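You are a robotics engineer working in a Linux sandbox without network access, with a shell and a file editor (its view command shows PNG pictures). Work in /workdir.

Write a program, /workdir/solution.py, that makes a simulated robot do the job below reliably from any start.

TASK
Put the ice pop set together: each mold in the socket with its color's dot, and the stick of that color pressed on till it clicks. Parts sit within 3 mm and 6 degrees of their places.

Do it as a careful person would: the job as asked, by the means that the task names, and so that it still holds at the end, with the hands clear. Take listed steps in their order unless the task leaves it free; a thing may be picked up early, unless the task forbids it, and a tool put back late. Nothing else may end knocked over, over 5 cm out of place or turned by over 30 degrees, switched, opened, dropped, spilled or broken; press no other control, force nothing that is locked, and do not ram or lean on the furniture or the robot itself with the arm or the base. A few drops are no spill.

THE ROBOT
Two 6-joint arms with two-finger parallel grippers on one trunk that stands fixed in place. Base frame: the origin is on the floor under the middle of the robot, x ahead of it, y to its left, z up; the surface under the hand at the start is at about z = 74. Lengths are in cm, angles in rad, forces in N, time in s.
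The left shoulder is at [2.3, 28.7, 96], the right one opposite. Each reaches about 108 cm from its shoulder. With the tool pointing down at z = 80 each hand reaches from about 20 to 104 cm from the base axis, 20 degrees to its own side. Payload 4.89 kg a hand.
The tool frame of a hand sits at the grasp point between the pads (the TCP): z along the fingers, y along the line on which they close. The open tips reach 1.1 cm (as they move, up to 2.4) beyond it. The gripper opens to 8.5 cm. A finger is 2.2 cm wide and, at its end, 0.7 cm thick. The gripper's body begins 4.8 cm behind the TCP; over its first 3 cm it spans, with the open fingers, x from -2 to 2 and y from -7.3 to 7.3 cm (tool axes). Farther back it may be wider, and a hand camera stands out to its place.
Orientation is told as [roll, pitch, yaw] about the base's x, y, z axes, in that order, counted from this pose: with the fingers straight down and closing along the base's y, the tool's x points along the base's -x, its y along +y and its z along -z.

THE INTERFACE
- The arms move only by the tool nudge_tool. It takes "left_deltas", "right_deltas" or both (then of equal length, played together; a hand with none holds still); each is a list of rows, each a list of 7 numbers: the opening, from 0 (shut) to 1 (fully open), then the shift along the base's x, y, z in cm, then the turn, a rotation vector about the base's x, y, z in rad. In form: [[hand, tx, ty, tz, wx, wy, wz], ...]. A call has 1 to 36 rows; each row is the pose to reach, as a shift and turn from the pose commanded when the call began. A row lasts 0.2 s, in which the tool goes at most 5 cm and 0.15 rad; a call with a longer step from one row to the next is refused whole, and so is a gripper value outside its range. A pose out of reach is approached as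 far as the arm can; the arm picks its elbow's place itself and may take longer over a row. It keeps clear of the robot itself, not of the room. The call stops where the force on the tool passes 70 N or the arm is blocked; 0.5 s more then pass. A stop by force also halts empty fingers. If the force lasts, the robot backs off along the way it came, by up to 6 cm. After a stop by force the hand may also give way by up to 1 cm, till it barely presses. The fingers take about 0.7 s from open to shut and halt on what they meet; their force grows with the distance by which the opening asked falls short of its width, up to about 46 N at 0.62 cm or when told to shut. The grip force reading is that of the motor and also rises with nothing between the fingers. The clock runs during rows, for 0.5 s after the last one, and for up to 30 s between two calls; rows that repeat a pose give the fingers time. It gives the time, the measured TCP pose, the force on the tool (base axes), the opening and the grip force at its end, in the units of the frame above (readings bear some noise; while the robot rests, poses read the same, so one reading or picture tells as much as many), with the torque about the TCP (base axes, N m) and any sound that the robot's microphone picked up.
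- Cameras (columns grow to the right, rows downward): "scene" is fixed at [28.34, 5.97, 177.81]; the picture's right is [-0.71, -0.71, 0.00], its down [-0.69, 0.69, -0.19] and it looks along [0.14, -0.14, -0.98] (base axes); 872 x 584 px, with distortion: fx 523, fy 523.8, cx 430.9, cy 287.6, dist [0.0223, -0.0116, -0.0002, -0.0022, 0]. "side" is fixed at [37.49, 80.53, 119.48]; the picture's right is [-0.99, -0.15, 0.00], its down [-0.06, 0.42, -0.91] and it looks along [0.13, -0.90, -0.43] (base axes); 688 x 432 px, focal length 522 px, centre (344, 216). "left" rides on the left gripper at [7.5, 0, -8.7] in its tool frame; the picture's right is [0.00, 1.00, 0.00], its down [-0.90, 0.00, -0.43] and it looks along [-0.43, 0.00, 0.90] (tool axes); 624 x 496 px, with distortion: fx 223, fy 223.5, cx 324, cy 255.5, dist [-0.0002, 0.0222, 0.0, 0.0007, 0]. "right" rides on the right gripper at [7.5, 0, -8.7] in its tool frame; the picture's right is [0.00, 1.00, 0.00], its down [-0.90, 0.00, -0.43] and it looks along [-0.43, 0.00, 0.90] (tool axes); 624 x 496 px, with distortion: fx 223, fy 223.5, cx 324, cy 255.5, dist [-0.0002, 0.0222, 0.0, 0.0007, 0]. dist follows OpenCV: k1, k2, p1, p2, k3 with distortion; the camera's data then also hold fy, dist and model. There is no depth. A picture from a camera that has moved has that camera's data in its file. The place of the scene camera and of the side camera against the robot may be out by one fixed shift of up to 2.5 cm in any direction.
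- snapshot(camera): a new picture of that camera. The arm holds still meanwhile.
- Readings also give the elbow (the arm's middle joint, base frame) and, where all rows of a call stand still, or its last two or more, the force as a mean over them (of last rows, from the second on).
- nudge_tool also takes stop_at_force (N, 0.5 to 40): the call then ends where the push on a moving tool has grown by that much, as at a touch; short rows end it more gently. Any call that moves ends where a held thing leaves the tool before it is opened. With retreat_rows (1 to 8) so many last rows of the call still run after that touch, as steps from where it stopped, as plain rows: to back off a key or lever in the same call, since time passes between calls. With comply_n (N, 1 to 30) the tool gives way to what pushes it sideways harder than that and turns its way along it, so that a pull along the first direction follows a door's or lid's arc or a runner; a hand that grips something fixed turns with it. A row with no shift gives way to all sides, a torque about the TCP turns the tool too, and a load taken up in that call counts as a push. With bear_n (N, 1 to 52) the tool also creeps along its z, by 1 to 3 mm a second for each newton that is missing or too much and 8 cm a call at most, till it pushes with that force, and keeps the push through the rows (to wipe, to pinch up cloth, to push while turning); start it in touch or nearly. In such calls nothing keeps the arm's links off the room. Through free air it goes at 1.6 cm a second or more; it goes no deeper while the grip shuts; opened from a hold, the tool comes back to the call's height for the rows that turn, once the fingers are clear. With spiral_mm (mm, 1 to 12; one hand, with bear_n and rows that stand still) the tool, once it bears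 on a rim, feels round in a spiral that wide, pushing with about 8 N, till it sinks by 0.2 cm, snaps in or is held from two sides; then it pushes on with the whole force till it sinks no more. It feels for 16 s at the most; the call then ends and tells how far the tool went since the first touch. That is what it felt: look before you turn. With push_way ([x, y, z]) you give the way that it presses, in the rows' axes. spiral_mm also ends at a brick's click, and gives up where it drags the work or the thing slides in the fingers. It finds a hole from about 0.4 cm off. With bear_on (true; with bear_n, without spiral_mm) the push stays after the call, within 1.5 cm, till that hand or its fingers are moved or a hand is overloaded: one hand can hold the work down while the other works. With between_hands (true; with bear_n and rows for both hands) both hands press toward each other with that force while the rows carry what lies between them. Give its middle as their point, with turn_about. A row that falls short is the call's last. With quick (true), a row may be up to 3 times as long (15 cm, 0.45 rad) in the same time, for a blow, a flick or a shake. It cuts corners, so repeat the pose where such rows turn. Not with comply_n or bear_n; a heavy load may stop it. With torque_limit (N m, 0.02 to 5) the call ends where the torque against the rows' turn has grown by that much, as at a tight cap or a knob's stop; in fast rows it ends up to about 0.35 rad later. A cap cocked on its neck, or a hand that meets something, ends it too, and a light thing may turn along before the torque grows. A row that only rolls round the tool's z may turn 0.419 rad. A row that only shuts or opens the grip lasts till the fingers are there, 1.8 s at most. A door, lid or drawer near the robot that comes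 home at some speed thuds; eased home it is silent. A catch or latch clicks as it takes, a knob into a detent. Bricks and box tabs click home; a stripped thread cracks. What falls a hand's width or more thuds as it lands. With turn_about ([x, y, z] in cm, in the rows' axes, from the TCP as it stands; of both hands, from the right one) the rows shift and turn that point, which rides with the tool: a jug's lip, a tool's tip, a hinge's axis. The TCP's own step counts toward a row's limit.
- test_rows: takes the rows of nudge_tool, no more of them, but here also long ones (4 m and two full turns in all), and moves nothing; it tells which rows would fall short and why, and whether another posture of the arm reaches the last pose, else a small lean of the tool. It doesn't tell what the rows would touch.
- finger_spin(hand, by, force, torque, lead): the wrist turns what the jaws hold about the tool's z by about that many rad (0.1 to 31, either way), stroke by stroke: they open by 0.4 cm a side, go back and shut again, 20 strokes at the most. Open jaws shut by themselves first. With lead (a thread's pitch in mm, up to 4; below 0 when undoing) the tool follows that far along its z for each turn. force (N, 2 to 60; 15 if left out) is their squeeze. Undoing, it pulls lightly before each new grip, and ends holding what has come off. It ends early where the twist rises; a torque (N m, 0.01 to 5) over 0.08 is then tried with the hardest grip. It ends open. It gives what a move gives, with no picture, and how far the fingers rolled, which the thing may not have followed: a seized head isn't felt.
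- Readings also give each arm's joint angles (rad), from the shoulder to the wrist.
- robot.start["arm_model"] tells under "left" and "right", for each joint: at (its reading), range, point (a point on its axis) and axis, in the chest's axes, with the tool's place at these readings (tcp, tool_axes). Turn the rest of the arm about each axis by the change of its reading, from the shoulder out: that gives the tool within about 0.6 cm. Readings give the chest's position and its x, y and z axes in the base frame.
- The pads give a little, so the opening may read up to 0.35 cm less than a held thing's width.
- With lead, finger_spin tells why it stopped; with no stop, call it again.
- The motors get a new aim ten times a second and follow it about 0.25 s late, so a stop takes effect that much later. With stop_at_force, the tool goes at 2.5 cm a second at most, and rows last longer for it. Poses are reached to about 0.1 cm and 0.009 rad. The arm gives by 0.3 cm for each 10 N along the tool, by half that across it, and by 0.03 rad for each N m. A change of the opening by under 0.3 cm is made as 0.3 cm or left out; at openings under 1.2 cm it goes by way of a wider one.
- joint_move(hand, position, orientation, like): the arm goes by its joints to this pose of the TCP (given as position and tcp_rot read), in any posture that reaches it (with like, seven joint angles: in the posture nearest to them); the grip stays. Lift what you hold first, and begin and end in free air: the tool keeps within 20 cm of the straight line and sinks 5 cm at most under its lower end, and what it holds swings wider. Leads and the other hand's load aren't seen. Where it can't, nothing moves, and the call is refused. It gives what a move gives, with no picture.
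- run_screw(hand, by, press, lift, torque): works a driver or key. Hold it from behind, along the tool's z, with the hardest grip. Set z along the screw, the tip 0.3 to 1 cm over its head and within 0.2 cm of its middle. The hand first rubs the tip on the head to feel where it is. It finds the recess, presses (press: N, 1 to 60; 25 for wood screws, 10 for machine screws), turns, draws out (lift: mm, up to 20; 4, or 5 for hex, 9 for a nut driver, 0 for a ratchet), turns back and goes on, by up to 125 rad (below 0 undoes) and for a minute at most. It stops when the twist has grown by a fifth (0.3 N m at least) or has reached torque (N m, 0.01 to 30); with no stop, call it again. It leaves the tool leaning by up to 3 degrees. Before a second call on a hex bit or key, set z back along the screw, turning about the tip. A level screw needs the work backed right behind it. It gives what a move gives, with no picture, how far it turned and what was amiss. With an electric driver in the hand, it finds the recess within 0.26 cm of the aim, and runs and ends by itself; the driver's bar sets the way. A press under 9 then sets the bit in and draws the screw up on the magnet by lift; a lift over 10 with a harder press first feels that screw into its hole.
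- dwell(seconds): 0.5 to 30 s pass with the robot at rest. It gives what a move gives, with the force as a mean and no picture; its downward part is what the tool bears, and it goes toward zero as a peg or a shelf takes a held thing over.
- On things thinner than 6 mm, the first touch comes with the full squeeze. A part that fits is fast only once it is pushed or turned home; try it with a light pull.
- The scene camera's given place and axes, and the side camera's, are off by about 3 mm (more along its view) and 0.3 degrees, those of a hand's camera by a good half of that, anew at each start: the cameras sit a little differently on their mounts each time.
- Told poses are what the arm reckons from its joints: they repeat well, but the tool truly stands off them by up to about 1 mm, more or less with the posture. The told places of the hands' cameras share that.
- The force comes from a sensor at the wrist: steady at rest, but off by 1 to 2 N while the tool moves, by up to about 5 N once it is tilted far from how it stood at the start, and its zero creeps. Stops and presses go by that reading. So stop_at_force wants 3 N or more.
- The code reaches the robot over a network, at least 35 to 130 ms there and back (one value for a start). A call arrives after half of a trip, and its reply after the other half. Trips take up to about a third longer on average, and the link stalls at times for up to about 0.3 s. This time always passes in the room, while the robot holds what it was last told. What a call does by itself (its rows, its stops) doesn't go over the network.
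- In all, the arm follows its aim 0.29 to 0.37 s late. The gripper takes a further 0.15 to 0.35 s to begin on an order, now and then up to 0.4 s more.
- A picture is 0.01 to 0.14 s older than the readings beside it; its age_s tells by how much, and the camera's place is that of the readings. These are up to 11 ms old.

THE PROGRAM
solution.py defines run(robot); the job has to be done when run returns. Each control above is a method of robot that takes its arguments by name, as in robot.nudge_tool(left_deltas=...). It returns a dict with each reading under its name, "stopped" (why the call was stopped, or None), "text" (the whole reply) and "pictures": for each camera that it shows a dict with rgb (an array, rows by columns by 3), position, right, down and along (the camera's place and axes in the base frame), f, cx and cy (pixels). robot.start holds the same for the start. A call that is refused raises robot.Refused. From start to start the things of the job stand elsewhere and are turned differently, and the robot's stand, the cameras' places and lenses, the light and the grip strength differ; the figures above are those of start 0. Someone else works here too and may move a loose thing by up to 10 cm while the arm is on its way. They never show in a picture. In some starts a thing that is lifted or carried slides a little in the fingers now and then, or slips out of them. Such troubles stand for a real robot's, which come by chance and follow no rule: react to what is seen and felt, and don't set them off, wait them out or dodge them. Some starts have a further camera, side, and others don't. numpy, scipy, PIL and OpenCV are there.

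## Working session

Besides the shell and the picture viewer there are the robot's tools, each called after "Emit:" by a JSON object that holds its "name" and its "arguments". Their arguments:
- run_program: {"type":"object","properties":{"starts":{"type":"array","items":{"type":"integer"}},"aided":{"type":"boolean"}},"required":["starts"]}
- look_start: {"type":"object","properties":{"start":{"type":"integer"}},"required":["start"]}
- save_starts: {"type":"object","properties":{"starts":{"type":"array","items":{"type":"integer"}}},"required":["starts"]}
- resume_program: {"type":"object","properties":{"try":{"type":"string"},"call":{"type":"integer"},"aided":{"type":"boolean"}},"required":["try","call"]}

Start 0 reads:
time_s: 0.0
left_position: [58.28, 13.65, 101.89]
left_tcp_rot: [0.0, 0.0, 0.0]
left_force: [0.0, 0.0, 0.0]
left_ft_torque: [0.0, 0.0, 0.0]
left_grip_width: 8.53
left_gripper_force: 0.1
left_joint angles: [0.269, 0.246, 0.0, 1.613, 1.859, 1.571, 0.269]
left_elbow: [15.8, 38.6, 137.2]
right_position: [56.72, -35.86, 107.7]
right_tcp_rot: [0.0, 0.0, 0.0]
right_force: [0.0, 0.0, 0.0]
right_ft_torque: [0.0, 0.0, 0.0]
right_grip_width: 8.53
right_gripper_force: 0.1
right_joint angles: [-0.145, 0.016, 0.0, 1.724, 1.74, 1.571, -0.145]
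right_elbow: [6.7, -41.38, 138.52]
chest position: [-0.01, 0.0, 96.01]
chest axes: [[1.0, 0.0, 0.0], [0.0, 1.0, 0.0], [0.0, 0.0, 1.0]]
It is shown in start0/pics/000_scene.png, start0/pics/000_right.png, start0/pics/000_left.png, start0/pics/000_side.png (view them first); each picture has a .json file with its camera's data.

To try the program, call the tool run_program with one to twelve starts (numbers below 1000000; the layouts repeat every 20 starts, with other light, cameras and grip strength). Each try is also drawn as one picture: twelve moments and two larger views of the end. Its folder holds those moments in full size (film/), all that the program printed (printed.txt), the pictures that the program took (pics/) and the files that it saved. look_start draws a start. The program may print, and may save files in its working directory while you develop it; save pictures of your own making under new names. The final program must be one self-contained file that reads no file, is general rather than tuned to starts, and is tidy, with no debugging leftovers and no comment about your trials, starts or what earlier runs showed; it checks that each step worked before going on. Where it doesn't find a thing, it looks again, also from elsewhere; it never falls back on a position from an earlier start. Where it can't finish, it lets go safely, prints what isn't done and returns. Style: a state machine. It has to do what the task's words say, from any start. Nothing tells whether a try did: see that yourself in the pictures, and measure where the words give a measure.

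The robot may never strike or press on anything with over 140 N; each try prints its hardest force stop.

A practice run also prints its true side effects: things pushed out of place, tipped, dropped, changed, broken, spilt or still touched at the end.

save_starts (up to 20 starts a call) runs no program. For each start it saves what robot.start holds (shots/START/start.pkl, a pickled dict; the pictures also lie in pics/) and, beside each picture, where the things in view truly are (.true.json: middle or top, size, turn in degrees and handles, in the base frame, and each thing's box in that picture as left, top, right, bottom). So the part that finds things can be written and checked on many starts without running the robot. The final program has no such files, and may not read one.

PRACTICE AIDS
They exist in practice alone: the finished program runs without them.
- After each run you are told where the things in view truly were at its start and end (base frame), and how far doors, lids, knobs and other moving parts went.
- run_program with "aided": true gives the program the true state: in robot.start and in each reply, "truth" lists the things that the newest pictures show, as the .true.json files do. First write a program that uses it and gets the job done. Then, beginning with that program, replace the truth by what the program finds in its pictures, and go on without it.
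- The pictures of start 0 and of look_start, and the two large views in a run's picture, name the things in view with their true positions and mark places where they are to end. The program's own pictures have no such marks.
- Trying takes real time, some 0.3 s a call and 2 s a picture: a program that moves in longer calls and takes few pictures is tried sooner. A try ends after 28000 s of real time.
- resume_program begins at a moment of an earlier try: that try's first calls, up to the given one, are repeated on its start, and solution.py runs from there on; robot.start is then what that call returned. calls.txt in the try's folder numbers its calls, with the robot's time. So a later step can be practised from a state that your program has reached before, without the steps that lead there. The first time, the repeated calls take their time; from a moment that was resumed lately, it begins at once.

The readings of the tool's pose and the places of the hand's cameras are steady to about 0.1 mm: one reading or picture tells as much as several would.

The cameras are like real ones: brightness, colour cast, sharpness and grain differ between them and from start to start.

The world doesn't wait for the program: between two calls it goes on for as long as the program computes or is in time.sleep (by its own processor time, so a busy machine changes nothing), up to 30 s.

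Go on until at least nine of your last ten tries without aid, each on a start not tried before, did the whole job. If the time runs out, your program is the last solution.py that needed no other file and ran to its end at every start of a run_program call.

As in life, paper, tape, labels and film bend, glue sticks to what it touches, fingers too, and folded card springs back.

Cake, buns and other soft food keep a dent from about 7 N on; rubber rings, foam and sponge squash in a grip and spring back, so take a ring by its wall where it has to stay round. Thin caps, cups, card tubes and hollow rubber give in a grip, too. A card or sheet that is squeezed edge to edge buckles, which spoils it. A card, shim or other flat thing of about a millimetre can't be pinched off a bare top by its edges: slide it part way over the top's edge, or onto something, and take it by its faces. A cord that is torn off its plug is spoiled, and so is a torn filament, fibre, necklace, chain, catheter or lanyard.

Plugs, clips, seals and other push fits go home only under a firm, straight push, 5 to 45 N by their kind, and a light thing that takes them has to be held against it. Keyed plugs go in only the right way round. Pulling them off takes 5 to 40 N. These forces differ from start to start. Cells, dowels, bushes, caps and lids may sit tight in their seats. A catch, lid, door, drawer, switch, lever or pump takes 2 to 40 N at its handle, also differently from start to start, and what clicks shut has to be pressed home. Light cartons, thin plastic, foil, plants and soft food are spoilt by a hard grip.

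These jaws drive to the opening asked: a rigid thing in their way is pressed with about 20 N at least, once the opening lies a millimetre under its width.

```bash
cd /workdir; ls -laR . | head -50; cat start0/pics/*.json; nproc; free -g; python3 -V
```

```text
.:
total 16
drwxr-xr-x  4 agent agent 4096 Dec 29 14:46 .
drwxr-xr-x 22 root  root  4096 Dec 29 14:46 ..
drwxr-xr-x  2 agent agent 4096 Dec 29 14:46 pics
drwxr-xr-x  3 agent agent 4096 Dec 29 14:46 start0

./pics:
total 8
drwxr-xr-x 2 agent agent 4096 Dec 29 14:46 .
drwxr-xr-x 4 agent agent 4096 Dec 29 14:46 ..

./start0:
total 12
drwxr-xr-x 3 agent agent 4096 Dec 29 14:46 .
drwxr-xr-x 4 agent agent 4096 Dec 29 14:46 ..
drwxr-xr-x 2 agent agent 4096 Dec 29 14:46 pics

./start0/pics:
total 1984
drwxr-xr-x 2 agent agent   4096 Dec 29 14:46 .
drwxr-xr-x 3 agent agent   4096 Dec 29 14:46 ..
-rw-r--r-- 1 agent agent    268 Jan  1  1970 000_left.json
-rw-r--r-- 1 agent agent 394638 Jan  1  1970 000_left.png
-rw-r--r-- 1 agent agent    271 Jan  1  1970 000_right.json
-rw-r--r-- 1 agent agent 424215 Jan  1  1970 000_right.png
-rw-r--r-- 1 agent agent    276 Jan  1  1970 000_scene.json
-rw-r--r-- 1 agent agent 771360 Jan  1  1970 000_scene.png
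-rw-r--r-- 1 agent agent    195 Jan  1  1970 000_side.json
-rw-r--r-- 1 agent agent 409198 Jan  1  1970 000_side.png
{"position": [50.8, 13.59, 110.69], "right": [-0.0021, 1.0, -0.0024], "down": [0.9028, 0.003, 0.4301], "along": [0.4301, -0.0012, -0.9028], "f": 223.0, "cx": 324.0, "cy": 255.5, "fy": 223.5, "dist": [-0.0002, 0.0222, 0.0, 0.0007, 0], "model": "radial", "age_s": 0.105}{"position": [49.22, -35.77, 116.41], "right": [-0.0015, 1.0, -0.0018], "down": [0.9026, 0.0021, 0.4305], "along": [0.4305, -0.0009, -0.9026], "f": 223.0, "cx": 324.0, "cy": 255.5, "fy": 223.5, "dist": [-0.0002, 0.0222, 0.0, 0.0007, 0], "model": "radial", "age_s": 0.092}{"position": [28.34, 5.97, 177.81], "right": [-0.7074, -0.7069, 0.0], "down": [-0.6933, 0.6938, -0.1949], "along": [0.1378, -0.1379, -0.9808], "f": 523.0, "cx": 430.9, "cy": 287.6, "fy": 523.8, "dist": [0.0223, -0.0116, -0.0002, -0.0022, 0], "model": "radial", "age_s": 0.093}{"position": [37.49, 80.53, 119.48], "right": [-0.9891, -0.1469, 0.0], "down": [-0.0624, 0.4204, -0.9052], "along": [0.133, -0.8953, -0.4251], "f": 522.2, "cx": 344.0, "cy": 216.0, "age_s": 0.09}2
               total        used        free      shared  buff/cache   available
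Mem:               3           0           3           0           0           3
Swap:              0           0           0
Python 3.13.15
```

View /workdir/start0/pics/000_scene.png

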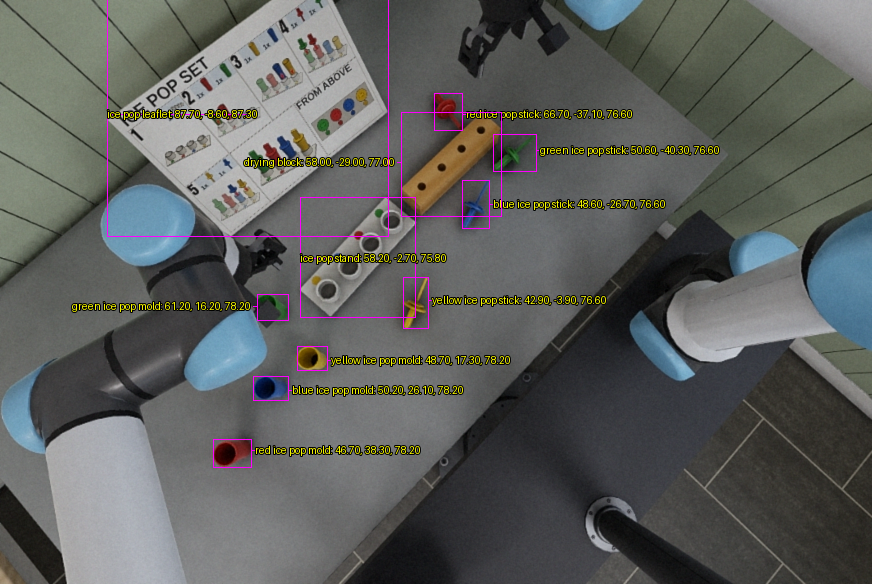

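View /workdir/start0/pics/000_right.png

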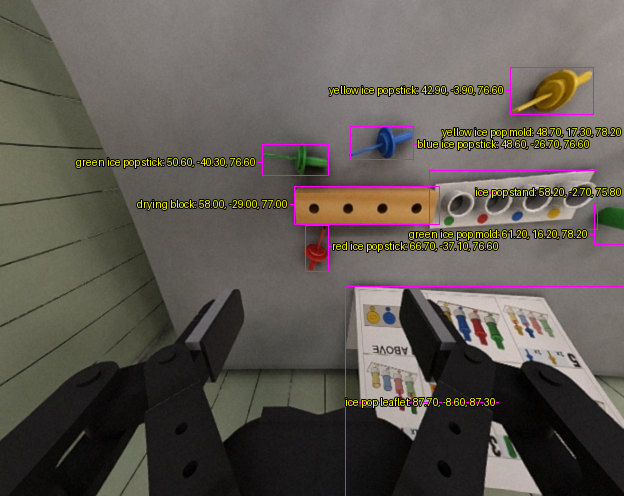

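View /workdir/start0/pics/000_left.png

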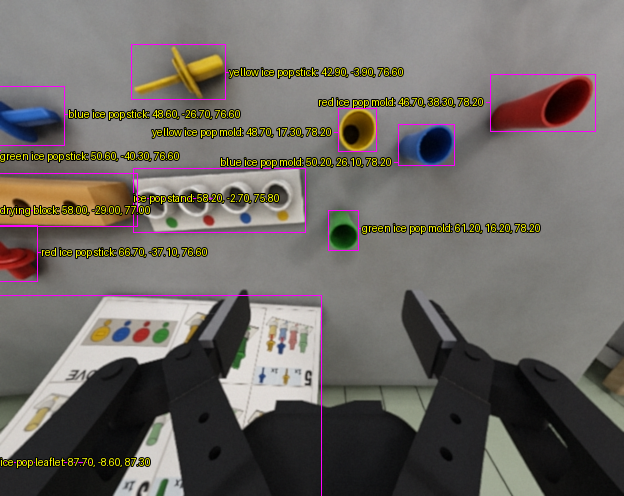

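View /workdir/start0/pics/000_side.png

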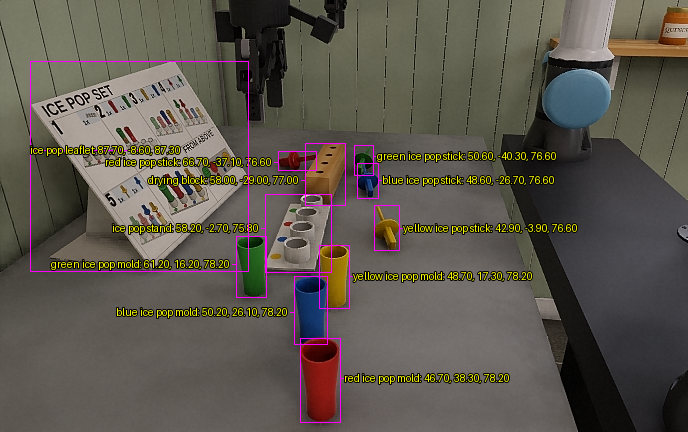

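Emit:
{"name": "save_starts", "arguments": {"starts": [0,1,2,3,4,5,6,7,8,9,10,11,12,13,14,15,16,17,18,19]}}

```text
shots/0: start.pkl, pics/000_scene.true.json, pics/000_right.true.json, pics/000_left.true.json, pics/000_side.true.json
shots/1: start.pkl, pics/000_scene.true.json, pics/000_right.true.json, pics/000_left.true.json, pics/000_side.true.json
shots/2: start.pkl, pics/000_scene.true.json, pics/000_right.true.json, pics/000_left.true.json, pics/000_side.true.json
shots/3: start.pkl, pics/000_scene.true.json, pics/000_right.true.json, pics/000_left.true.json, pics/000_side.true.json
shots/4: start.pkl, pics/000_scene.true.json, pics/000_right.true.json, pics/000_left.true.json, pics/000_side.true.json
shots/5: start.pkl, pics/000_scene.true.json, pics/000_right.true.json, pics/000_left.true.json, pics/000_side.true.json
shots/6: start.pkl, pics/000_scene.true.json, pics/000_right.true.json, pics/000_left.true.json, pics/000_side.true.json
shots/7: start.pkl, pics/000_scene.true.json, pics/000_right.true.json, pics/000_left.true.json, pics/000_side.true.json
shots/8: start.pkl, pics/000_scene.true.json, pics/000_right.true.json, pics/000_left.true.json, pics/000_side.true.json
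shots/9: start.pkl, pics/000_scene.true.json, pics/000_right.true.json, pics/000_left.true.json, pics/000_side.true.json
shots/10: start.pkl, pics/000_scene.true.json, pics/000_right.true.json, pics/000_left.true.json, pics/000_side.true.json
shots/11: start.pkl, pics/000_scene.true.json, pics/000_right.true.json, pics/000_left.true.json, pics/000_side.true.json
shots/12: start.pkl, pics/000_scene.true.json, pics/000_right.true.json, pics/000_left.true.json, pics/000_side.true.json
shots/13: start.pkl, pics/000_scene.true.json, pics/000_right.true.json, pics/000_left.true.json, pics/000_side.true.json
shots/14: start.pkl, pics/000_scene.true.json, pics/000_right.true.json, pics/000_left.true.json, pics/000_side.true.json
shots/15: start.pkl, pics/000_scene.true.json, pics/000_right.true.json, pics/000_left.true.json, pics/000_side.true.json
shots/16: start.pkl, pics/000_scene.true.json, pics/000_right.true.json, pics/000_left.true.json, pics/000_side.true.json
shots/17: start.pkl, pics/000_scene.true.json, pics/000_right.true.json, pics/000_left.true.json, pics/000_side.true.json
shots/18: start.pkl, pics/000_scene.true.json, pics/000_right.true.json, pics/000_left.true.json, pics/000_side.true.json
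shots/19: start.pkl, pics/000_scene.true.json, pics/000_right.true.json, pics/000_left.true.json, pics/000_side.true.json
```

```bash
cd /workdir; ls shots/0 shots/0/pics; cat shots/0/pics/000_scene.true.json; echo; python3 -c "
import pickle
s=pickle.load(open('shots/0/start.pkl','rb'))
for k,v in s.items():
    if k=='pictures':
        for c,p in v.items(): print(c,{a:(b if a!='rgb' else b.shape) for a,b in p.items()})
    else: print(k,repr(v))
"; pip list 2>/dev/null
```

```text
shots/0:
pics
start.pkl

shots/0/pics:
000_left.json
000_left.png
000_left.true.json
000_right.json
000_right.png
000_right.true.json
000_scene.json
000_scene.png
000_scene.true.json
000_side.json
000_side.png
000_side.true.json
{"time_s": 0.0, "things": [{"name": "ice pop stand", "centre": [58.2, -2.7, 75.8], "size": [25.6, 8.4, 3.6], "yaw": 94.0, "tilt": 0, "foot_top_z": [74.0, 77.6], "box": [300, 197, 415, 317]}, {"name": "red ice pop mold", "centre": [46.7, 38.3, 78.2], "size": [4.1, 4.1, 8.5], "yaw": -54.0, "tilt": 0, "foot_top_z": [74.0, 82.5], "box": [213, 439, 251, 467]}, {"name": "yellow ice pop mold", "centre": [48.7, 17.3, 78.2], "size": [4.1, 4.1, 8.5], "yaw": 96.0, "tilt": 0, "foot_top_z": [74.0, 82.5], "box": [297, 346, 327, 370]}, {"name": "green ice pop mold", "centre": [61.2, 16.2, 78.2], "size": [4.1, 4.1, 8.5], "yaw": -44.0, "tilt": 0, "foot_top_z": [74.0, 82.5], "box": [257, 294, 288, 320]}, {"name": "blue ice pop mold", "centre": [50.2, 26.1, 78.2], "size": [4.1, 4.1, 8.5], "yaw": -10.0, "tilt": 0, "foot_top_z": [74.0, 82.5], "box": [253, 376, 288, 400]}, {"name": "yellow ice pop stick", "centre": [42.9, -3.9, 76.6], "size": [4.7, 4.7, 10.6], "yaw": 111.0, "tilt": 106, "foot_top_z": [72.8, 80.3], "box": [403, 277, 428, 328]}, {"name": "green ice pop stick", "centre": [50.6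, -40.3, 76.6], "size": [4.7, 4.7, 10.6], "yaw": 82.0, "tilt": 106, "foot_top_z": [72.8, 80.3], "box": [493, 134, 536, 171]}, {"name": "red ice pop stick", "centre": [66.7, -37.1, 76.6], "size": [4.7, 4.7, 10.6], "yaw": -16.0, "tilt": 106, "foot_top_z": [72.8, 80.3], "box": [434, 93, 462, 130]}, {"name": "blue ice pop stick", "centre": [48.6, -26.7, 76.6], "size": [4.7, 4.7, 10.6], "yaw": 106.0, "tilt": 106, "foot_top_z": [72.8, 80.3], "box": [462, 180, 489, 228]}, {"name": "drying block", "centre": [58.0, -29.0, 77.0], "size": [23.0, 5.2, 6.0], "yaw": -90.0, "tilt": 0, "foot_top_z": [74.0, 80.0], "box": [401, 112, 501, 216]}, {"name": "ice pop leaflet", "centre": [87.7, -8.6, 87.3], "size": [42.0, 19.3, 26.5], "yaw": -94.0, "tilt": 0, "foot_top_z": [74.0, 100.5], "box": [107, -12, 388, 236]}]}
stopped None
text 'time_s: 0.0\nleft_position: [58.28, 13.65, 101.89]\nleft_tcp_rot: [0.0, 0.0, 0.0]\nleft_force: [0.0, 0.0, 0.0]\nleft_ft_torque: [0.0, 0.0, 0.0]\nleft_grip_width: 8.53\nleft_gripper_force: 0.1\nleft_joint angles: [0.269, 0.246, 0.0, 1.613, 1.859, 1.571, 0.269]\nleft_elbow: [15.8, 38.6, 137.2]\nright_position: [56.72, -35.86, 107.7]\nright_tcp_rot: [0.0, 0.0, 0.0]\nright_force: [0.0, 0.0, 0.0]\nright_ft_torque: [0.0, 0.0, 0.0]\nright_grip_width: 8.53\nright_gripper_force: 0.1\nright_joint angles: [-0.145, 0.016, 0.0, 1.724, 1.74, 1.571, -0.145]\nright_elbow: [6.7, -41.38, 138.52]\nchest position: [-0.01, 0.0, 96.01]\nchest axes: [[1.0, 0.0, 0.0], [0.0, 1.0, 0.0], [0.0, 0.0, 1.0]]'
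time_s 0.0
left_position [58.28, 13.65, 101.89]
left_tcp_rot [0.0, 0.0, 0.0]
left_force [0.0, 0.0, 0.0]
left_ft_torque [0.0, 0.0, 0.0]
left_grip_width 8.53
left_gripper_force 0.1
left_joint angles [0.269, 0.246, 0.0, 1.613, 1.859, 1.571, 0.269]
left_elbow [15.8, 38.6, 137.2]
right_position [56.72, -35.86, 107.7]
right_tcp_rot [0.0, 0.0, 0.0]
right_force [0.0, 0.0, 0.0]
right_ft_torque [0.0, 0.0, 0.0]
right_grip_width 8.53
right_gripper_force 0.1
right_joint angles [-0.145, 0.016, 0.0, 1.724, 1.74, 1.571, -0.145]
right_elbow [6.7, -41.38, 138.52]
chest position [-0.01, 0.0, 96.01]
chest axes [[1.0, 0.0, 0.0], [0.0, 1.0, 0.0], [0.0, 0.0, 1.0]]
scene {'position': array([ 28.34,   5.97, 177.81]), 'right': array([-0.7074, -0.7069,  0.    ]), 'down': array([-0.6933,  0.6938, -0.1949]), 'along': array([ 0.1378, -0.1379, -0.9808]), 'f': 523.0, 'cx': 430.9, 'cy': 287.6, 'fy': 523.8, 'dist': array([ 0.0223, -0.0116, -0.0002, -0.0022,  0.    ]), 'model': 'radial', 'age_s': 0.093, 'rgb': (584, 872, 3)}
right {'position': array([ 49.22, -35.77, 116.41]), 'right': array([-0.0015,  1.    , -0.0018]), 'down': array([0.9026, 0.0021, 0.4305]), 'along': array([ 4.305e-01, -9.000e-04, -9.026e-01]), 'f': 223.0, 'cx': 324.0, 'cy': 255.5, 'fy': 223.5, 'dist': array([-0.0002,  0.0222,  0.    ,  0.0007,  0.    ]), 'model': 'radial', 'age_s': 0.092, 'rgb': (496, 624, 3)}
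left {'position': array([ 50.8 ,  13.59, 110.69]), 'right': array([-0.0021,  1.    , -0.0024]), 'down': array([0.9028, 0.003 , 0.4301]), 'along': array([ 0.4301, -0.0012, -0.9028]), 'f': 223.0, 'cx': 324.0, 'cy': 255.5, 'fy': 223.5, 'dist': array([-0.0002,  0.0222,  0.    ,  0.0007,  0.    ]), 'model': 'radial', 'age_s': 0.105, 'rgb': (496, 624, 3)}
side {'position': array([ 37.49,  80.53, 119.48]), 'right': array([-0.9891, -0.1469,  0.    ]), 'down': array([-0.0624,  0.4204, -0.9052]), 'along': array([ 0.133 , -0.8953, -0.4251]), 'f': 522.2, 'cx': 344.0, 'cy': 216.0, 'age_s': 0.09, 'rgb': (432, 688, 3)}
arm_model {'left': {'at': [0.2693, 0.24592, 0.0, 1.61286, 1.85912, 1.57045, 0.26948], 'range': [[-2.96706, 2.96706], [-1.65806, 1.95477], [0.0, 0.0], [0.03491, 2.86234], [-1.15192, 4.76475], [-2.96706, 2.96706], [-3.05433, 3.05433]], 'point': [[6.0, 42.0, 0.0], [2.33, 28.7, 0.0], [2.33, 28.7, 0.0], [15.79, 38.57, 41.22], [52.02, 28.57, 30.09], [48.64, 16.33, 30.09], [58.28, 13.66, 20.09]], 'axis': [[0.0, 0.0, -1.0], [0.2661, 0.9639, 0.0], [0.0, 0.0, 0.0], [0.2661, 0.9639, 0.0], [-0.2661, -0.9639, 0.0], [0.9639, -0.2661, 0.0003], [-0.0002, 0.0004, 1.0]], 'slides': [False, False, False, False, False, False, False], 'tcp': [58.28, 13.66, 5.89], 'tool_axes': [[-1.0, 0.0, -0.0002], [0.0, 1.0, -0.0004], [0.0002, -0.0004, -1.0]]}, 'right': {'at': [-0.14521, 0.01536, 0.0, 1.72473, 1.74027, 1.57045, -0.14469], 'range': [[-2.96706, 2.96706], [-1.65806, 1.95477], [0.0, 0.0], [0.03491, 2.86234], [-1.15192, 4.76475], [-2.96706, 2.96706], [-3.05433, 3.05433]], 'point': [[6.0, -42.0, 0.0], [8.0, -28.35, 0.0], [8.0, -28.35, 0.0], [6.75, -41.4, 42.49], [44.98, -46.99, 35.89], [46.82, -34.43, 35.89], [56.71, -35.87, 25.89]], 'axis': [[0.0, 0.0, 1.0], [0.1447, 0.9895, 0.0], [0.0, 0.0, 0.0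], [0.1447, 0.9895, 0.0], [-0.1447, -0.9895, 0.0], [-0.9895, 0.1447, -0.0002], [0.0003, 0.0003, -1.0]], 'slides': [False, False, False, False, False, False, False], 'tcp': [56.72, -35.87, 11.69], 'tool_axes': [[-1.0, 0.0005, -0.0003], [0.0005, 1.0, 0.0003], [0.0003, 0.0003, -1.0]]}}
```

```bash
cd /workdir; python3 -c "
import pickle,json,glob
for i in range(20):
    s=pickle.load(open(f'shots/{i}/start.pkl','rb'))
    T={}
    for f in glob.glob(f'shots/{i}/pics/*.true.json'):
        for t in json.load(open(f))['things']: T[t['name']]=t
    print('---',i,s['left_position'],s['left_tcp_rot'],s['right_position'],s['right_tcp_rot'],list(s['pictures']), s['pictures']['scene']['position'], s['pictures']['scene']['f'],s['pictures']['left']['f'],s['pictures']['left']['rgb'].shape)
    for n in sorted(T):
        t=T[n]; print('  ',n.replace('ice pop ',''),t['centre'],t['size'],t['yaw'],t['tilt'])
"
python3 -c "
import numpy,scipy,cv2,PIL;print(numpy.__version__,scipy.__version__,cv2.__version__,PIL.__version__)
import matplotlib"
```

```text
--- 0 [58.28, 13.65, 101.89] [0.0, 0.0, 0.0] [56.72, -35.86, 107.7] [0.0, 0.0, 0.0] ['scene', 'right', 'left', 'side'] [ 28.34   5.97 177.81] 523.0 223.0 (496, 624, 3)
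   blue mold [50.2, 26.1, 78.2] [4.1, 4.1, 8.5] -10.0 0
   blue stick [48.6, -26.7, 76.6] [4.7, 4.7, 10.6] 106.0 106
   drying block [58.0, -29.0, 77.0] [23.0, 5.2, 6.0] -90.0 0
   green mold [61.2, 16.2, 78.2] [4.1, 4.1, 8.5] -44.0 0
   green stick [50.6, -40.3, 76.6] [4.7, 4.7, 10.6] 82.0 106
   leaflet [87.7, -8.6, 87.3] [42.0, 19.3, 26.5] -94.0 0
   stand [58.2, -2.7, 75.8] [25.6, 8.4, 3.6] 94.0 0
   red mold [46.7, 38.3, 78.2] [4.1, 4.1, 8.5] -54.0 0
   red stick [66.7, -37.1, 76.6] [4.7, 4.7, 10.6] -16.0 106
   yellow mold [48.7, 17.3, 78.2] [4.1, 4.1, 8.5] 96.0 0
   yellow stick [42.9, -3.9, 76.6] [4.7, 4.7, 10.6] 111.0 106
--- 1 [62.05, 38.18, 102.47] [0.0, 0.0, 0.0] [61.7, -14.46, 105.37] [0.0, 0.0, 0.0] ['scene', 'right', 'left', 'side'] [ 72.77 -22.42 184.63] 427.6 223.0 (496, 624, 3)
   blue mold [88.7, 26.1, 78.2] [4.1, 4.1, 8.5] 67.0 0
   blue stick [53.8, -23.6, 76.6] [4.7, 4.7, 10.6] -126.0 106
   drying block [68.0, -29.0, 77.0] [23.0, 5.2, 6.0] -90.0 0
   green mold [67.5, 19.8, 78.2] [4.1, 4.1, 8.5] 123.0 0
   green stick [80.3, -15.7, 76.6] [4.7, 4.7, 10.6] -165.0 106
   leaflet [95.6, -7.2, 87.3] [42.0, 19.3, 26.5] -84.0 0
   stand [57.1, 1.4, 75.8] [25.6, 8.4, 3.6] -82.0 0
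   red mold [45.1, 17.1, 78.2] [4.1, 4.1, 8.5] 130.0 0
   red stick [78.8, -25.7, 76.6] [4.7, 4.7, 10.6] 80.0 106
   yellow mold [81.1, 40.2, 78.2] [4.1, 4.1, 8.5] -155.0 0
   yellow stick [64.6, -46.7, 76.6] [4.7, 4.7, 10.6] -134.0 106
--- 2 [69.18, 27.17, 100.95] [0.0, 0.0, 0.0] [71.19, -37.01, 100.64] [-0.002, 0.002, 0.001] ['scene', 'right', 'left', 'side'] [ 39.03  -9.85 180.41] 758.5 223.0 (496, 624, 3)
   blue mold [61.3, 24.6, 78.2] [4.1, 4.1, 8.5] -150.0 0
   blue stick [50.0, -29.2, 76.6] [4.7, 4.7, 10.6] 128.0 106
   drying block [68.0, -34.0, 77.0] [23.0, 5.2, 6.0] -90.0 0
   green mold [86.3, 16.5, 78.2] [4.1, 4.1, 8.5] -143.0 0
   green stick [77.2, -23.1, 76.6] [4.7, 4.7, 10.6] 37.0 106
   leaflet [94.5, -11.8, 87.3] [42.0, 19.3, 26.5] -93.0 0
   stand [65.0, -4.0, 75.8] [25.6, 8.4, 3.6] -92.0 0
   red mold [49.7, -6.2, 78.2] [4.1, 4.1, 8.5] 30.0 0
   red stick [54.4, -51.1, 76.6] [4.7, 4.7, 10.6] 14.0 106
   yellow mold [76.9, -1.2, 78.2] [4.1, 4.1, 8.5] -103.0 0
   yellow stick [78.7, -42.9, 76.6] [4.7, 4.7, 10.6] -119.0 106
--- 3 [54.38, 25.07, 100.5] [0.0, 0.0, 0.0] [52.37, -20.0, 101.92] [0.0, 0.0, 0.0] ['scene', 'right', 'left', 'side'] [ 74.03   3.48 213.85] 787.4 223.0 (496, 624, 3)
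   blue mold [54.2, 35.6, 78.2] [4.1, 4.1, 8.5] -37.0 0
   blue stick [77.0, -26.7, 76.6] [4.7, 4.7, 10.6] 40.0 106
   drying block [68.0, -19.0, 77.0] [23.0, 5.2, 6.0] -90.0 0
   green mold [51.9, 28.0, 78.2] [4.1, 4.1, 8.5] 52.0 0
   green stick [54.4, -8.1, 76.6] [4.7, 4.7, 10.6] 70.0 106
   leaflet [94.2, 16.8, 87.3] [42.0, 19.3, 26.5] -90.0 0
   stand [55.6, 8.4, 75.8] [25.6, 8.4, 3.6] 19.0 0
   red mold [67.7, 29.5, 78.2] [4.1, 4.1, 8.5] -162.0 0
   red stick [76.2, 6.5, 76.6] [4.7, 4.7, 10.6] 162.0 106
   yellow mold [78.4, 21.1, 78.2] [4.1, 4.1, 8.5] 43.0 0
   yellow stick [53.7, -29.2, 76.6] [4.7, 4.7, 10.6] -95.0 106
--- 4 [54.41, 13.5, 108.88] [0.0, 0.0, 0.0] [63.97, -41.36, 103.54] [0.0, 0.0, 0.0] ['scene', 'right', 'left', 'side'] [ 64.75  -5.09 220.31] 787.4 223.0 (496, 624, 3)
   blue mold [51.7, 30.4, 78.2] [4.1, 4.1, 8.5] -31.0 0
   blue stick [77.4, -37.9, 76.6] [4.7, 4.7, 10.6] 172.0 106
   drying block [58.0, -34.0, 77.0] [23.0, 5.2, 6.0] -90.0 0
   green mold [55.9, 38.0, 78.2] [4.1, 4.1, 8.5] 137.0 0
   green stick [47.3, -29.1, 76.6] [4.7, 4.7, 10.6] -38.0 106
   stand [49.2, -7.3, 75.8] [25.6, 8.4, 3.6] -69.0 0
   red mold [63.3, -14.9, 78.2] [4.1, 4.1, 8.5] -176.0 0
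   red stick [45.9, -52.0, 76.6] [4.7, 4.7, 10.6] -171.0 106
   yellow mold [59.6, 19.5, 78.2] [4.1, 4.1, 8.5] -98.0 0
   yellow stick [65.7, -0.6, 76.6] [4.7, 4.7, 10.6] 166.0 106
--- 5 [52.61, 19.44, 102.19] [0.0, 0.0, 0.0] [63.25, -25.79, 105.76] [0.0, 0.0, 0.0] ['scene', 'right', 'left', 'side'] [ 46.06  -1.64 181.63] 742.8 223.0 (496, 624, 3)
   blue mold [59.6, 24.6, 78.2] [4.1, 4.1, 8.5] -78.0 0
   blue stick [90.4, -30.2, 76.5] [4.7, 4.7, 10.6] -3.0 105
   drying block [73.0, -34.0, 77.0] [23.0, 5.2, 6.0] -90.0 0
   green mold [76.8, 33.2, 78.2] [4.1, 4.1, 8.5] 177.0 0
   green stick [70.9, -15.0, 76.6] [4.7, 4.7, 10.6] -163.0 106
   stand [61.8, 4.1, 75.8] [25.6, 8.4, 3.6] 0.0 0
   red mold [84.7, 22.9, 78.2] [4.1, 4.1, 8.5] 127.0 0
   red stick [58.0, -8.0, 76.6] [4.7, 4.7, 10.6] 95.0 106
   yellow mold [70.8, 15.7, 78.2] [4.1, 4.1, 8.5] -119.0 0
   yellow stick [80.5, 7.9, 76.6] [4.7, 4.7, 10.6] -132.0 106
--- 6 [59.97, 38.72, 108.27] [0.0, 0.0, 0.0] [58.08, -14.38, 107.05] [0.0, 0.0, 0.0] ['scene', 'right', 'left', 'side'] [ 74.08   6.32 182.53] 787.4 223.0 (496, 624, 3)
   blue mold [57.7, 28.1, 78.2] [4.1, 4.1, 8.5] 174.0 0
   blue stick [72.4, -22.2, 76.6] [4.7, 4.7, 10.6] -91.0 106
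   drying block [58.0, -24.0, 77.0] [23.0, 5.2, 6.0] -90.0 0
   green mold [39.8, 31.7, 78.2] [4.1, 4.1, 8.5] -69.0 0
   green stick [71.0, 1.4, 76.6] [4.7, 4.7, 10.6] -112.0 106
   leaflet [87.8, -1.0, 87.3] [42.0, 19.3, 26.5] -88.0 0
   stand [51.3, 9.9, 75.8] [25.6, 8.4, 3.6] 95.0 0
   red mold [53.7, 35.1, 78.2] [4.1, 4.1, 8.5] 5.0 0
   red stick [71.9, -40.0, 76.6] [4.7, 4.7, 10.6] 169.0 106
   yellow mold [64.9, 30.0, 78.2] [4.1, 4.1, 8.5] 174.0 0
   yellow stick [66.3, 15.1, 76.6] [4.7, 4.7, 10.6] -99.0 106
--- 7 [68.9, 22.08, 100.22] [0.0, 0.0, 0.0] [66.43, -24.08, 98.09] [0.0, 0.0, -0.002] ['scene', 'right', 'left', 'side'] [ 16.02  11.83 177.89] 771.6 223.0 (496, 624, 3)
   blue mold [44.6, 24.6, 78.2] [4.1, 4.1, 8.5] -129.0 0
   blue stick [71.5, -32.9, 76.6] [4.7, 4.7, 10.6] 100.0 106
   drying block [58.0, -24.0, 77.0] [23.0, 5.2, 6.0] -90.0 0
   green mold [58.8, 44.9, 78.2] [4.1, 4.1, 8.5] -155.0 0
   green stick [66.3, -6.6, 76.6] [4.7, 4.7, 10.6] 0.0 106
   leaflet [85.5, 2.2, 87.3] [42.0, 19.3, 26.5] -95.0 0
   stand [45.7, 3.0, 75.8] [25.6, 8.4, 3.6] -70.0 0
   red mold [69.7, 31.6, 78.2] [4.1, 4.1, 8.5] -19.0 0
   red stick [41.3, -25.2, 76.6] [4.7, 4.7, 10.6] -72.0 106
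   yellow mold [68.7, 3.4, 78.2] [4.1, 4.1, 8.5] -93.0 0
   yellow stick [40.0, -41.9, 76.6] [4.7, 4.7, 10.6] 145.0 106
--- 8 [65.24, 30.19, 108.52] [0.0, 0.0, 0.002] [66.28, -31.38, 106.02] [0.0, 0.002, 0.002] ['scene', 'right', 'left', 'side'] [ 26.01  -8.15 176.83] 586.1 223.0 (496, 624, 3)
   blue mold [54.5, 28.0, 78.2] [4.1, 4.1, 8.5] -81.0 0
   blue stick [74.5, -30.4, 76.6] [4.7, 4.7, 10.6] -42.0 106
   drying block [63.0, -29.0, 77.0] [23.0, 5.2, 6.0] -90.0 0
   green mold [77.4, 17.9, 78.2] [4.1, 4.1, 8.5] 26.0 0
   green stick [46.9, -25.6, 76.6] [4.7, 4.7, 10.6] 2.0 106
   leaflet [92.1, -5.5, 87.3] [42.0, 19.3, 26.5] -92.0 0
   stand [50.3, 8.0, 75.8] [25.6, 8.4, 3.6] -158.0 0
   red mold [80.4, 28.7, 78.2] [4.1, 4.1, 8.5] -11.0 0
   red stick [52.9, -14.2, 76.6] [4.7, 4.7, 10.6] 3.0 106
   yellow mold [70.2, 8.0, 78.2] [4.1, 4.1, 8.5] -78.0 0
   yellow stick [71.3, -16.2, 76.6] [4.7, 4.7, 10.6] 89.0 106
--- 9 [51.29, 35.49, 100.72] [0.0, 0.0, 0.0] [55.0, -10.7, 108.91] [0.0, -0.002, 0.001] ['scene', 'right', 'left', 'side'] [ 22.    21.82 174.6 ] 655.2 223.0 (496, 624, 3)
   blue mold [58.0, 34.5, 78.2] [4.1, 4.1, 8.5] -100.0 0
   blue stick [46.8, -14.8, 76.6] [4.7, 4.7, 10.6] -122.0 106
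   drying block [58.0, -19.0, 77.0] [23.0, 5.2, 6.0] -90.0 0
   green mold [40.2, 7.0, 78.2] [4.1, 4.1, 8.5] 47.0 0
   green stick [35.7, -21.8, 76.6] [4.7, 4.7, 10.6] -144.0 106
   leaflet [84.4, 1.3, 87.3] [42.0, 19.3, 26.5] -89.0 0
   stand [51.4, 8.9, 75.8] [25.6, 8.4, 3.6] -92.0 0
   red mold [50.3, 33.1, 78.2] [4.1, 4.1, 8.5] 134.0 0
   red stick [64.7, -18.1, 76.6] [4.7, 4.7, 10.6] 131.0 106
   yellow mold [66.8, 36.4, 78.2] [4.1, 4.1, 8.5] -120.0 0
   yellow stick [66.7, 17.5, 76.6] [4.7, 4.7, 10.6] -8.0 106
--- 10 [50.29, 35.33, 108.72] [0.0, 0.0, 0.0] [65.39, -13.89, 103.25] [0.0, 0.0, 0.002] ['scene', 'right', 'left', 'side'] [ 72.89  40.67 183.24] 566.8 223.0 (496, 624, 3)
   blue mold [62.3, 47.5, 78.2] [4.1, 4.1, 8.5] -48.0 0
   blue stick [71.5, -10.1, 76.6] [4.7, 4.7, 10.6] -156.0 106
   drying block [63.0, -14.0, 77.0] [23.0, 5.2, 6.0] -90.0 0
   green mold [79.5, 54.9, 78.2] [4.1, 4.1, 8.5] -54.0 0
   green stick [78.0, -25.7, 76.6] [4.7, 4.7, 10.6] -170.0 106
   leaflet [92.4, 6.3, 87.3] [42.0, 19.3, 26.5] -94.0 0
   stand [53.7, 22.6, 75.8] [25.6, 8.4, 3.6] 168.0 0
   red mold [76.4, 6.3, 78.2] [4.1, 4.1, 8.5] 126.0 0
   red stick [41.2, 0.7, 76.6] [4.7, 4.7, 10.6] 151.0 106
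   yellow mold [56.1, 37.5, 78.2] [4.1, 4.1, 8.5] -103.0 0
   yellow stick [68.0, 6.4, 76.6] [4.7, 4.7, 10.6] -85.0 106
--- 11 [59.97, 30.74, 104.8] [-0.001, 0.0, 0.0] [66.37, -25.89, 103.08] [0.0, 0.0, 0.0] ['scene', 'right', 'left', 'side'] [ 38.31  10.07 182.89] 675.9 223.0 (496, 624, 3)
   blue mold [61.9, 30.9, 78.2] [4.1, 4.1, 8.5] -34.0 0
   blue stick [81.7, -38.1, 76.6] [4.7, 4.7, 10.6] -91.0 106
   drying block [63.0, -34.0, 77.0] [23.0, 5.2, 6.0] -90.0 0
   green mold [53.6, 17.2, 78.2] [4.1, 4.1, 8.5] -120.0 0
   green stick [53.9, -7.2, 76.6] [4.7, 4.7, 10.6] 54.0 106
   leaflet [92.4, 1.6, 87.3] [42.0, 19.3, 26.5] -85.0 0
   stand [71.4, 0.9, 75.8] [25.6, 8.4, 3.6] -107.0 0
   red mold [75.0, 28.5, 78.2] [4.1, 4.1, 8.5] -177.0 0
   red stick [41.4, -27.0, 76.6] [4.7, 4.7, 10.6] 89.0 106
   yellow mold [66.3, 23.1, 78.2] [4.1, 4.1, 8.5] -164.0 0
   yellow stick [74.9, -48.8, 76.6] [4.7, 4.7, 10.6] -18.0 106
--- 12 [66.47, 31.99, 100.24] [0.0, 0.0, 0.0] [51.7, -21.59, 98.43] [0.0, 0.0, 0.002] ['scene', 'right', 'left', 'side'] [ 37.21 -27.5  205.52] 787.4 223.0 (496, 624, 3)
   blue mold [69.0, 16.4, 78.2] [4.1, 4.1, 8.5] -170.0 0
   blue stick [85.2, -26.2, 76.6] [4.7, 4.7, 10.6] 95.0 106
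   drying block [69.7, -33.7, 77.0] [23.0, 5.2, 6.0] -89.0 0
   green mold [59.6, 27.2, 78.2] [4.1, 4.1, 8.5] 96.0 0
   green stick [85.6, -14.8, 76.4] [4.7, 4.7, 10.6] 114.0 92
   stand [70.1, -4.1, 75.8] [25.6, 8.4, 3.6] -1.0 0
   red mold [56.2, 13.9, 78.2] [4.1, 4.1, 8.5] -79.0 0
   red stick [68.7, -21.5, 79.9] [4.7, 4.7, 10.6] -11.0 4
   yellow mold [77.0, 37.6, 78.2] [4.1, 4.1, 8.5] 146.0 0
   yellow stick [55.4, -26.2, 76.5] [4.7, 4.7, 10.6] 102.0 105
--- 13 [70.01, 34.26, 98.96] [0.0, 0.0, 0.0] [53.0, -18.36, 105.81] [-0.002, 0.0, -0.002] ['scene', 'right', 'left', 'side'] [ 10.71   0.83 179.53] 647.5 223.0 (496, 624, 3)
   blue mold [59.2, 33.8, 78.2] [4.1, 4.1, 8.5] 113.0 0
   blue stick [42.1, -34.4, 76.6] [4.7, 4.7, 10.6] 157.0 106
   drying block [58.0, -14.0, 77.0] [23.0, 5.2, 6.0] -90.0 0
   green mold [38.3, 37.0, 78.2] [4.1, 4.1, 8.5] 37.0 0
   green stick [67.4, -13.1, 76.6] [4.7, 4.7, 10.6] 78.0 106
   leaflet [86.6, 9.1, 87.3] [42.0, 19.3, 26.5] -97.0 0
   stand [35.4, -4.8, 75.8] [25.6, 8.4, 3.6] -97.0 0
   red mold [49.6, 11.9, 78.2] [4.1, 4.1, 8.5] 33.0 0
   red stick [60.7, 8.0, 76.6] [4.7, 4.7, 10.6] 72.0 106
   yellow mold [79.8, 37.1, 78.2] [4.1, 4.1, 8.5] -7.0 0
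   yellow stick [61.3, 18.2, 76.6] [4.7, 4.7, 10.6] 174.0 106
--- 14 [59.59, 15.78, 101.04] [0.0, -0.002, -0.002] [62.6, -25.24, 108.7] [0.0, 0.0, 0.0] ['scene', 'right', 'left', 'side'] [ 28.31  -7.93 178.6 ] 556.0 223.0 (496, 624, 3)
   blue mold [43.5, 7.3, 78.2] [4.1, 4.1, 8.5] -23.0 0
   blue stick [69.0, -30.4, 76.6] [4.7, 4.7, 10.6] -17.0 106
   drying block [58.0, -29.0, 77.0] [23.0, 5.2, 6.0] -90.0 0
   green mold [49.8, 10.3, 78.2] [4.1, 4.1, 8.5] 179.0 0
   green stick [55.9, -4.3, 76.6] [4.7, 4.7, 10.6] -135.0 106
   leaflet [88.1, 6.3, 87.3] [42.0, 19.3, 26.5] -79.0 0
   stand [39.0, -13.4, 75.8] [25.6, 8.4, 3.6] 121.0 0
   red mold [58.8, 23.8, 78.2] [4.1, 4.1, 8.5] 138.0 0
   red stick [67.3, -18.7, 76.6] [4.7, 4.7, 10.6] -118.0 106
   yellow mold [57.5, 31.5, 78.2] [4.1, 4.1, 8.5] -119.0 0
   yellow stick [61.5, -21.0, 79.8] [4.7, 4.7, 10.6] -102.0 7
--- 15 [51.04, 34.24, 99.15] [0.0, 0.0, 0.0] [54.95, -11.18, 106.55] [0.0, 0.0, 0.0] ['scene', 'right', 'left', 'side'] [ 32.72  -7.28 181.49] 581.7 223.0 (496, 624, 3)
   blue mold [62.4, 11.6, 78.2] [4.1, 4.1, 8.5] 80.0 0
   blue stick [46.5, -0.5, 76.6] [4.7, 4.7, 10.6] -9.0 106
   drying block [58.0, -19.0, 77.0] [23.0, 5.2, 6.0] -90.0 0
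   green mold [67.8, 33.3, 78.2] [4.1, 4.1, 8.5] -123.0 0
   green stick [43.0, -18.7, 76.6] [4.7, 4.7, 10.6] -120.0 106
   stand [40.7, 14.1, 75.8] [25.6, 8.4, 3.6] 163.0 0
   red mold [51.1, 26.3, 78.2] [4.1, 4.1, 8.5] -5.0 0
   red stick [67.6, -2.1, 76.6] [4.7, 4.7, 10.6] -95.0 106
   yellow mold [68.2, 22.2, 78.2] [4.1, 4.1, 8.5] -48.0 0
   yellow stick [59.1, -42.3, 76.6] [4.7, 4.7, 10.6] -138.0 106
--- 16 [61.38, 33.37, 98.11] [0.0, 0.0, 0.0] [60.65, -13.51, 103.99] [0.0, 0.0, 0.0] ['scene', 'right', 'left', 'side'] [ 17.4    7.61 172.94] 656.4 223.0 (496, 624, 3)
   blue mold [44.9, 28.3, 78.2] [4.1, 4.1, 8.5] 15.0 0
   blue stick [53.0, -13.6, 76.6] [4.7, 4.7, 10.6] 128.0 106
   drying block [53.9, -27.4, 77.0] [23.0, 5.2, 6.0] -78.0 0
   green mold [64.9, 34.4, 78.2] [4.1, 4.1, 8.5] -107.0 0
   green stick [68.4, -13.9, 76.6] [4.7, 4.7, 10.6] 152.0 106
   leaflet [85.8, 14.2, 87.3] [42.0, 19.3, 26.5] -82.0 0
   stand [40.4, 5.9, 75.8] [25.6, 8.4, 3.6] -45.0 0
   red mold [48.0, 39.3, 78.2] [4.1, 4.1, 8.5] 137.0 0
   red stick [61.5, -3.7, 76.6] [4.7, 4.7, 10.6] 13.0 106
   yellow mold [62.1, 24.7, 78.2] [4.1, 4.1, 8.5] -179.0 0
   yellow stick [60.7, 6.7, 76.6] [4.7, 4.7, 10.6] 179.0 106
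--- 17 [63.94, 28.01, 99.1] [0.0, 0.0, 0.0] [50.99, -23.26, 108.7] [0.0, 0.0, 0.0] ['scene', 'right', 'left', 'side'] [ 31.26   0.36 184.69] 578.0 223.0 (496, 624, 3)
   blue mold [41.6, 21.8, 78.2] [4.1, 4.1, 8.5] -33.0 0
   blue stick [47.8, -43.0, 76.6] [4.7, 4.7, 10.6] -100.0 106
   drying block [63.0, -30.9, 77.0] [23.0, 5.2, 6.0] -89.0 0
   green mold [71.2, 10.7, 78.2] [4.1, 4.1, 8.5] -148.0 0
   green stick [66.3, 1.0, 76.6] [4.7, 4.7, 10.6] 39.0 106
   leaflet [86.2, 13.1, 87.3] [42.0, 19.3, 26.5] -92.0 0
   stand [48.2, 2.3, 75.8] [25.6, 8.4, 3.6] -99.0 0
   red mold [68.2, -9.7, 78.2] [4.1, 4.1, 8.5] -169.0 0
   red stick [46.8, -19.3, 76.6] [4.7, 4.7, 10.6] 51.0 106
   yellow mold [66.2, 26.1, 78.2] [4.1, 4.1, 8.5] -178.0 0
   yellow stick [70.7, -32.5, 76.6] [4.7, 4.7, 10.6] -44.0 112
--- 18 [61.97, 43.65, 104.0] [0.0, 0.0, 0.0] [66.38, -19.2, 102.69] [0.0, -0.002, 0.0] ['scene', 'right', 'left', 'side'] [ 28.85  -6.98 178.61] 634.5 223.0 (496, 624, 3)
   blue mold [59.7, 33.5, 78.2] [4.1, 4.1, 8.5] -132.0 0
   blue stick [33.4, -17.3, 76.6] [4.7, 4.7, 10.6] 101.0 106
   drying block [58.0, -24.0, 77.0] [23.0, 5.2, 6.0] -90.0 0
   green mold [66.2, 2.4, 78.2] [4.1, 4.1, 8.5] 169.0 0
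   green stick [70.6, -15.1, 76.6] [4.7, 4.7, 10.6] -43.0 106
   leaflet [87.6, 9.2, 87.3] [42.0, 19.3, 26.5] -90.0 0
   stand [47.1, 13.0, 75.8] [25.6, 8.4, 3.6] -30.0 0
   red mold [45.3, 26.9, 78.2] [4.1, 4.1, 8.5] 89.0 0
   red stick [50.3, -37.2, 76.6] [4.7, 4.7, 10.6] 35.0 106
   yellow mold [49.1, 37.6, 78.2] [4.1, 4.1, 8.5] 166.0 0
   yellow stick [50.3, -9.1, 76.6] [4.7, 4.7, 10.6] -97.0 106
--- 19 [59.95, 17.82, 102.89] [0.0, -0.002, 0.0] [61.16, -29.72, 101.65] [0.0, 0.002, 0.0] ['scene', 'right', 'left', 'side'] [ 42.77  -4.17 184.01] 470.5 223.0 (496, 624, 3)
   blue mold [74.6, -0.5, 78.2] [4.1, 4.1, 8.5] 4.0 0
   blue stick [88.8, -37.9, 76.6] [4.7, 4.7, 10.6] -72.0 106
   drying block [68.0, -29.0, 77.0] [23.0, 5.2, 6.0] -90.0 0
   green mold [78.2, 11.8, 78.2] [4.1, 4.1, 8.5] -130.0 0
   green stick [50.2, -14.5, 76.6] [4.7, 4.7, 10.6] 149.0 106
   stand [65.3, 4.2, 75.8] [25.6, 8.4, 3.6] -88.0 0
   red mold [53.1, 0.7, 78.2] [4.1, 4.1, 8.5] 108.0 0
   red stick [56.7, -33.9, 76.6] [4.7, 4.7, 10.6] -71.0 106
   yellow mold [43.4, 4.5, 78.2] [4.1, 4.1, 8.5] 131.0 0
   yellow stick [80.7, -16.0, 76.6] [4.7, 4.7, 10.6] -86.0 106
2.3.5 1.16.1 4.12.0 12.3.0Traceback (most recent call last):
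  File "<string>", line 3, in <module>
    import matplotlib
ModuleNotFoundError: No module named 'matplotlib'
```

```bash
cd /workdir; mkdir -p v; python3 -c "
import pickle,cv2,numpy as np
def L(i,c):
    s=pickle.load(open(f'shots/{i}/start.pkl','rb')); return s['pictures'][c]['rgb'][:,:,::-1]
for k in range(0,20,4):
    ims=[L(i,'scene') for i in range(k,k+4)]
    print([im.shape for im in ims])
    ims=[cv2.resize(im,(872,584)) for im in ims]
    cv2.imwrite(f'v/scene{k}.png',np.vstack([np.hstack(ims[:2]),np.hstack(ims[2:])]))
im=L(0,'scene')[0:250,100:400]; cv2.imwrite('v/leaf.png',cv2.resize(im,None,fx=4,fy=4,interpolation=cv2.INTER_CUBIC))
"
```

```text
[(584, 872, 3), (584, 872, 3), (584, 872, 3), (584, 872, 3)]
[(584, 872, 3), (584, 872, 3), (584, 872, 3), (584, 872, 3)]
[(584, 872, 3), (584, 872, 3), (584, 872, 3), (584, 872, 3)]
[(584, 872, 3), (584, 872, 3), (584, 872, 3), (584, 872, 3)]
[(584, 872, 3), (584, 872, 3), (584, 872, 3), (584, 872, 3)]
```

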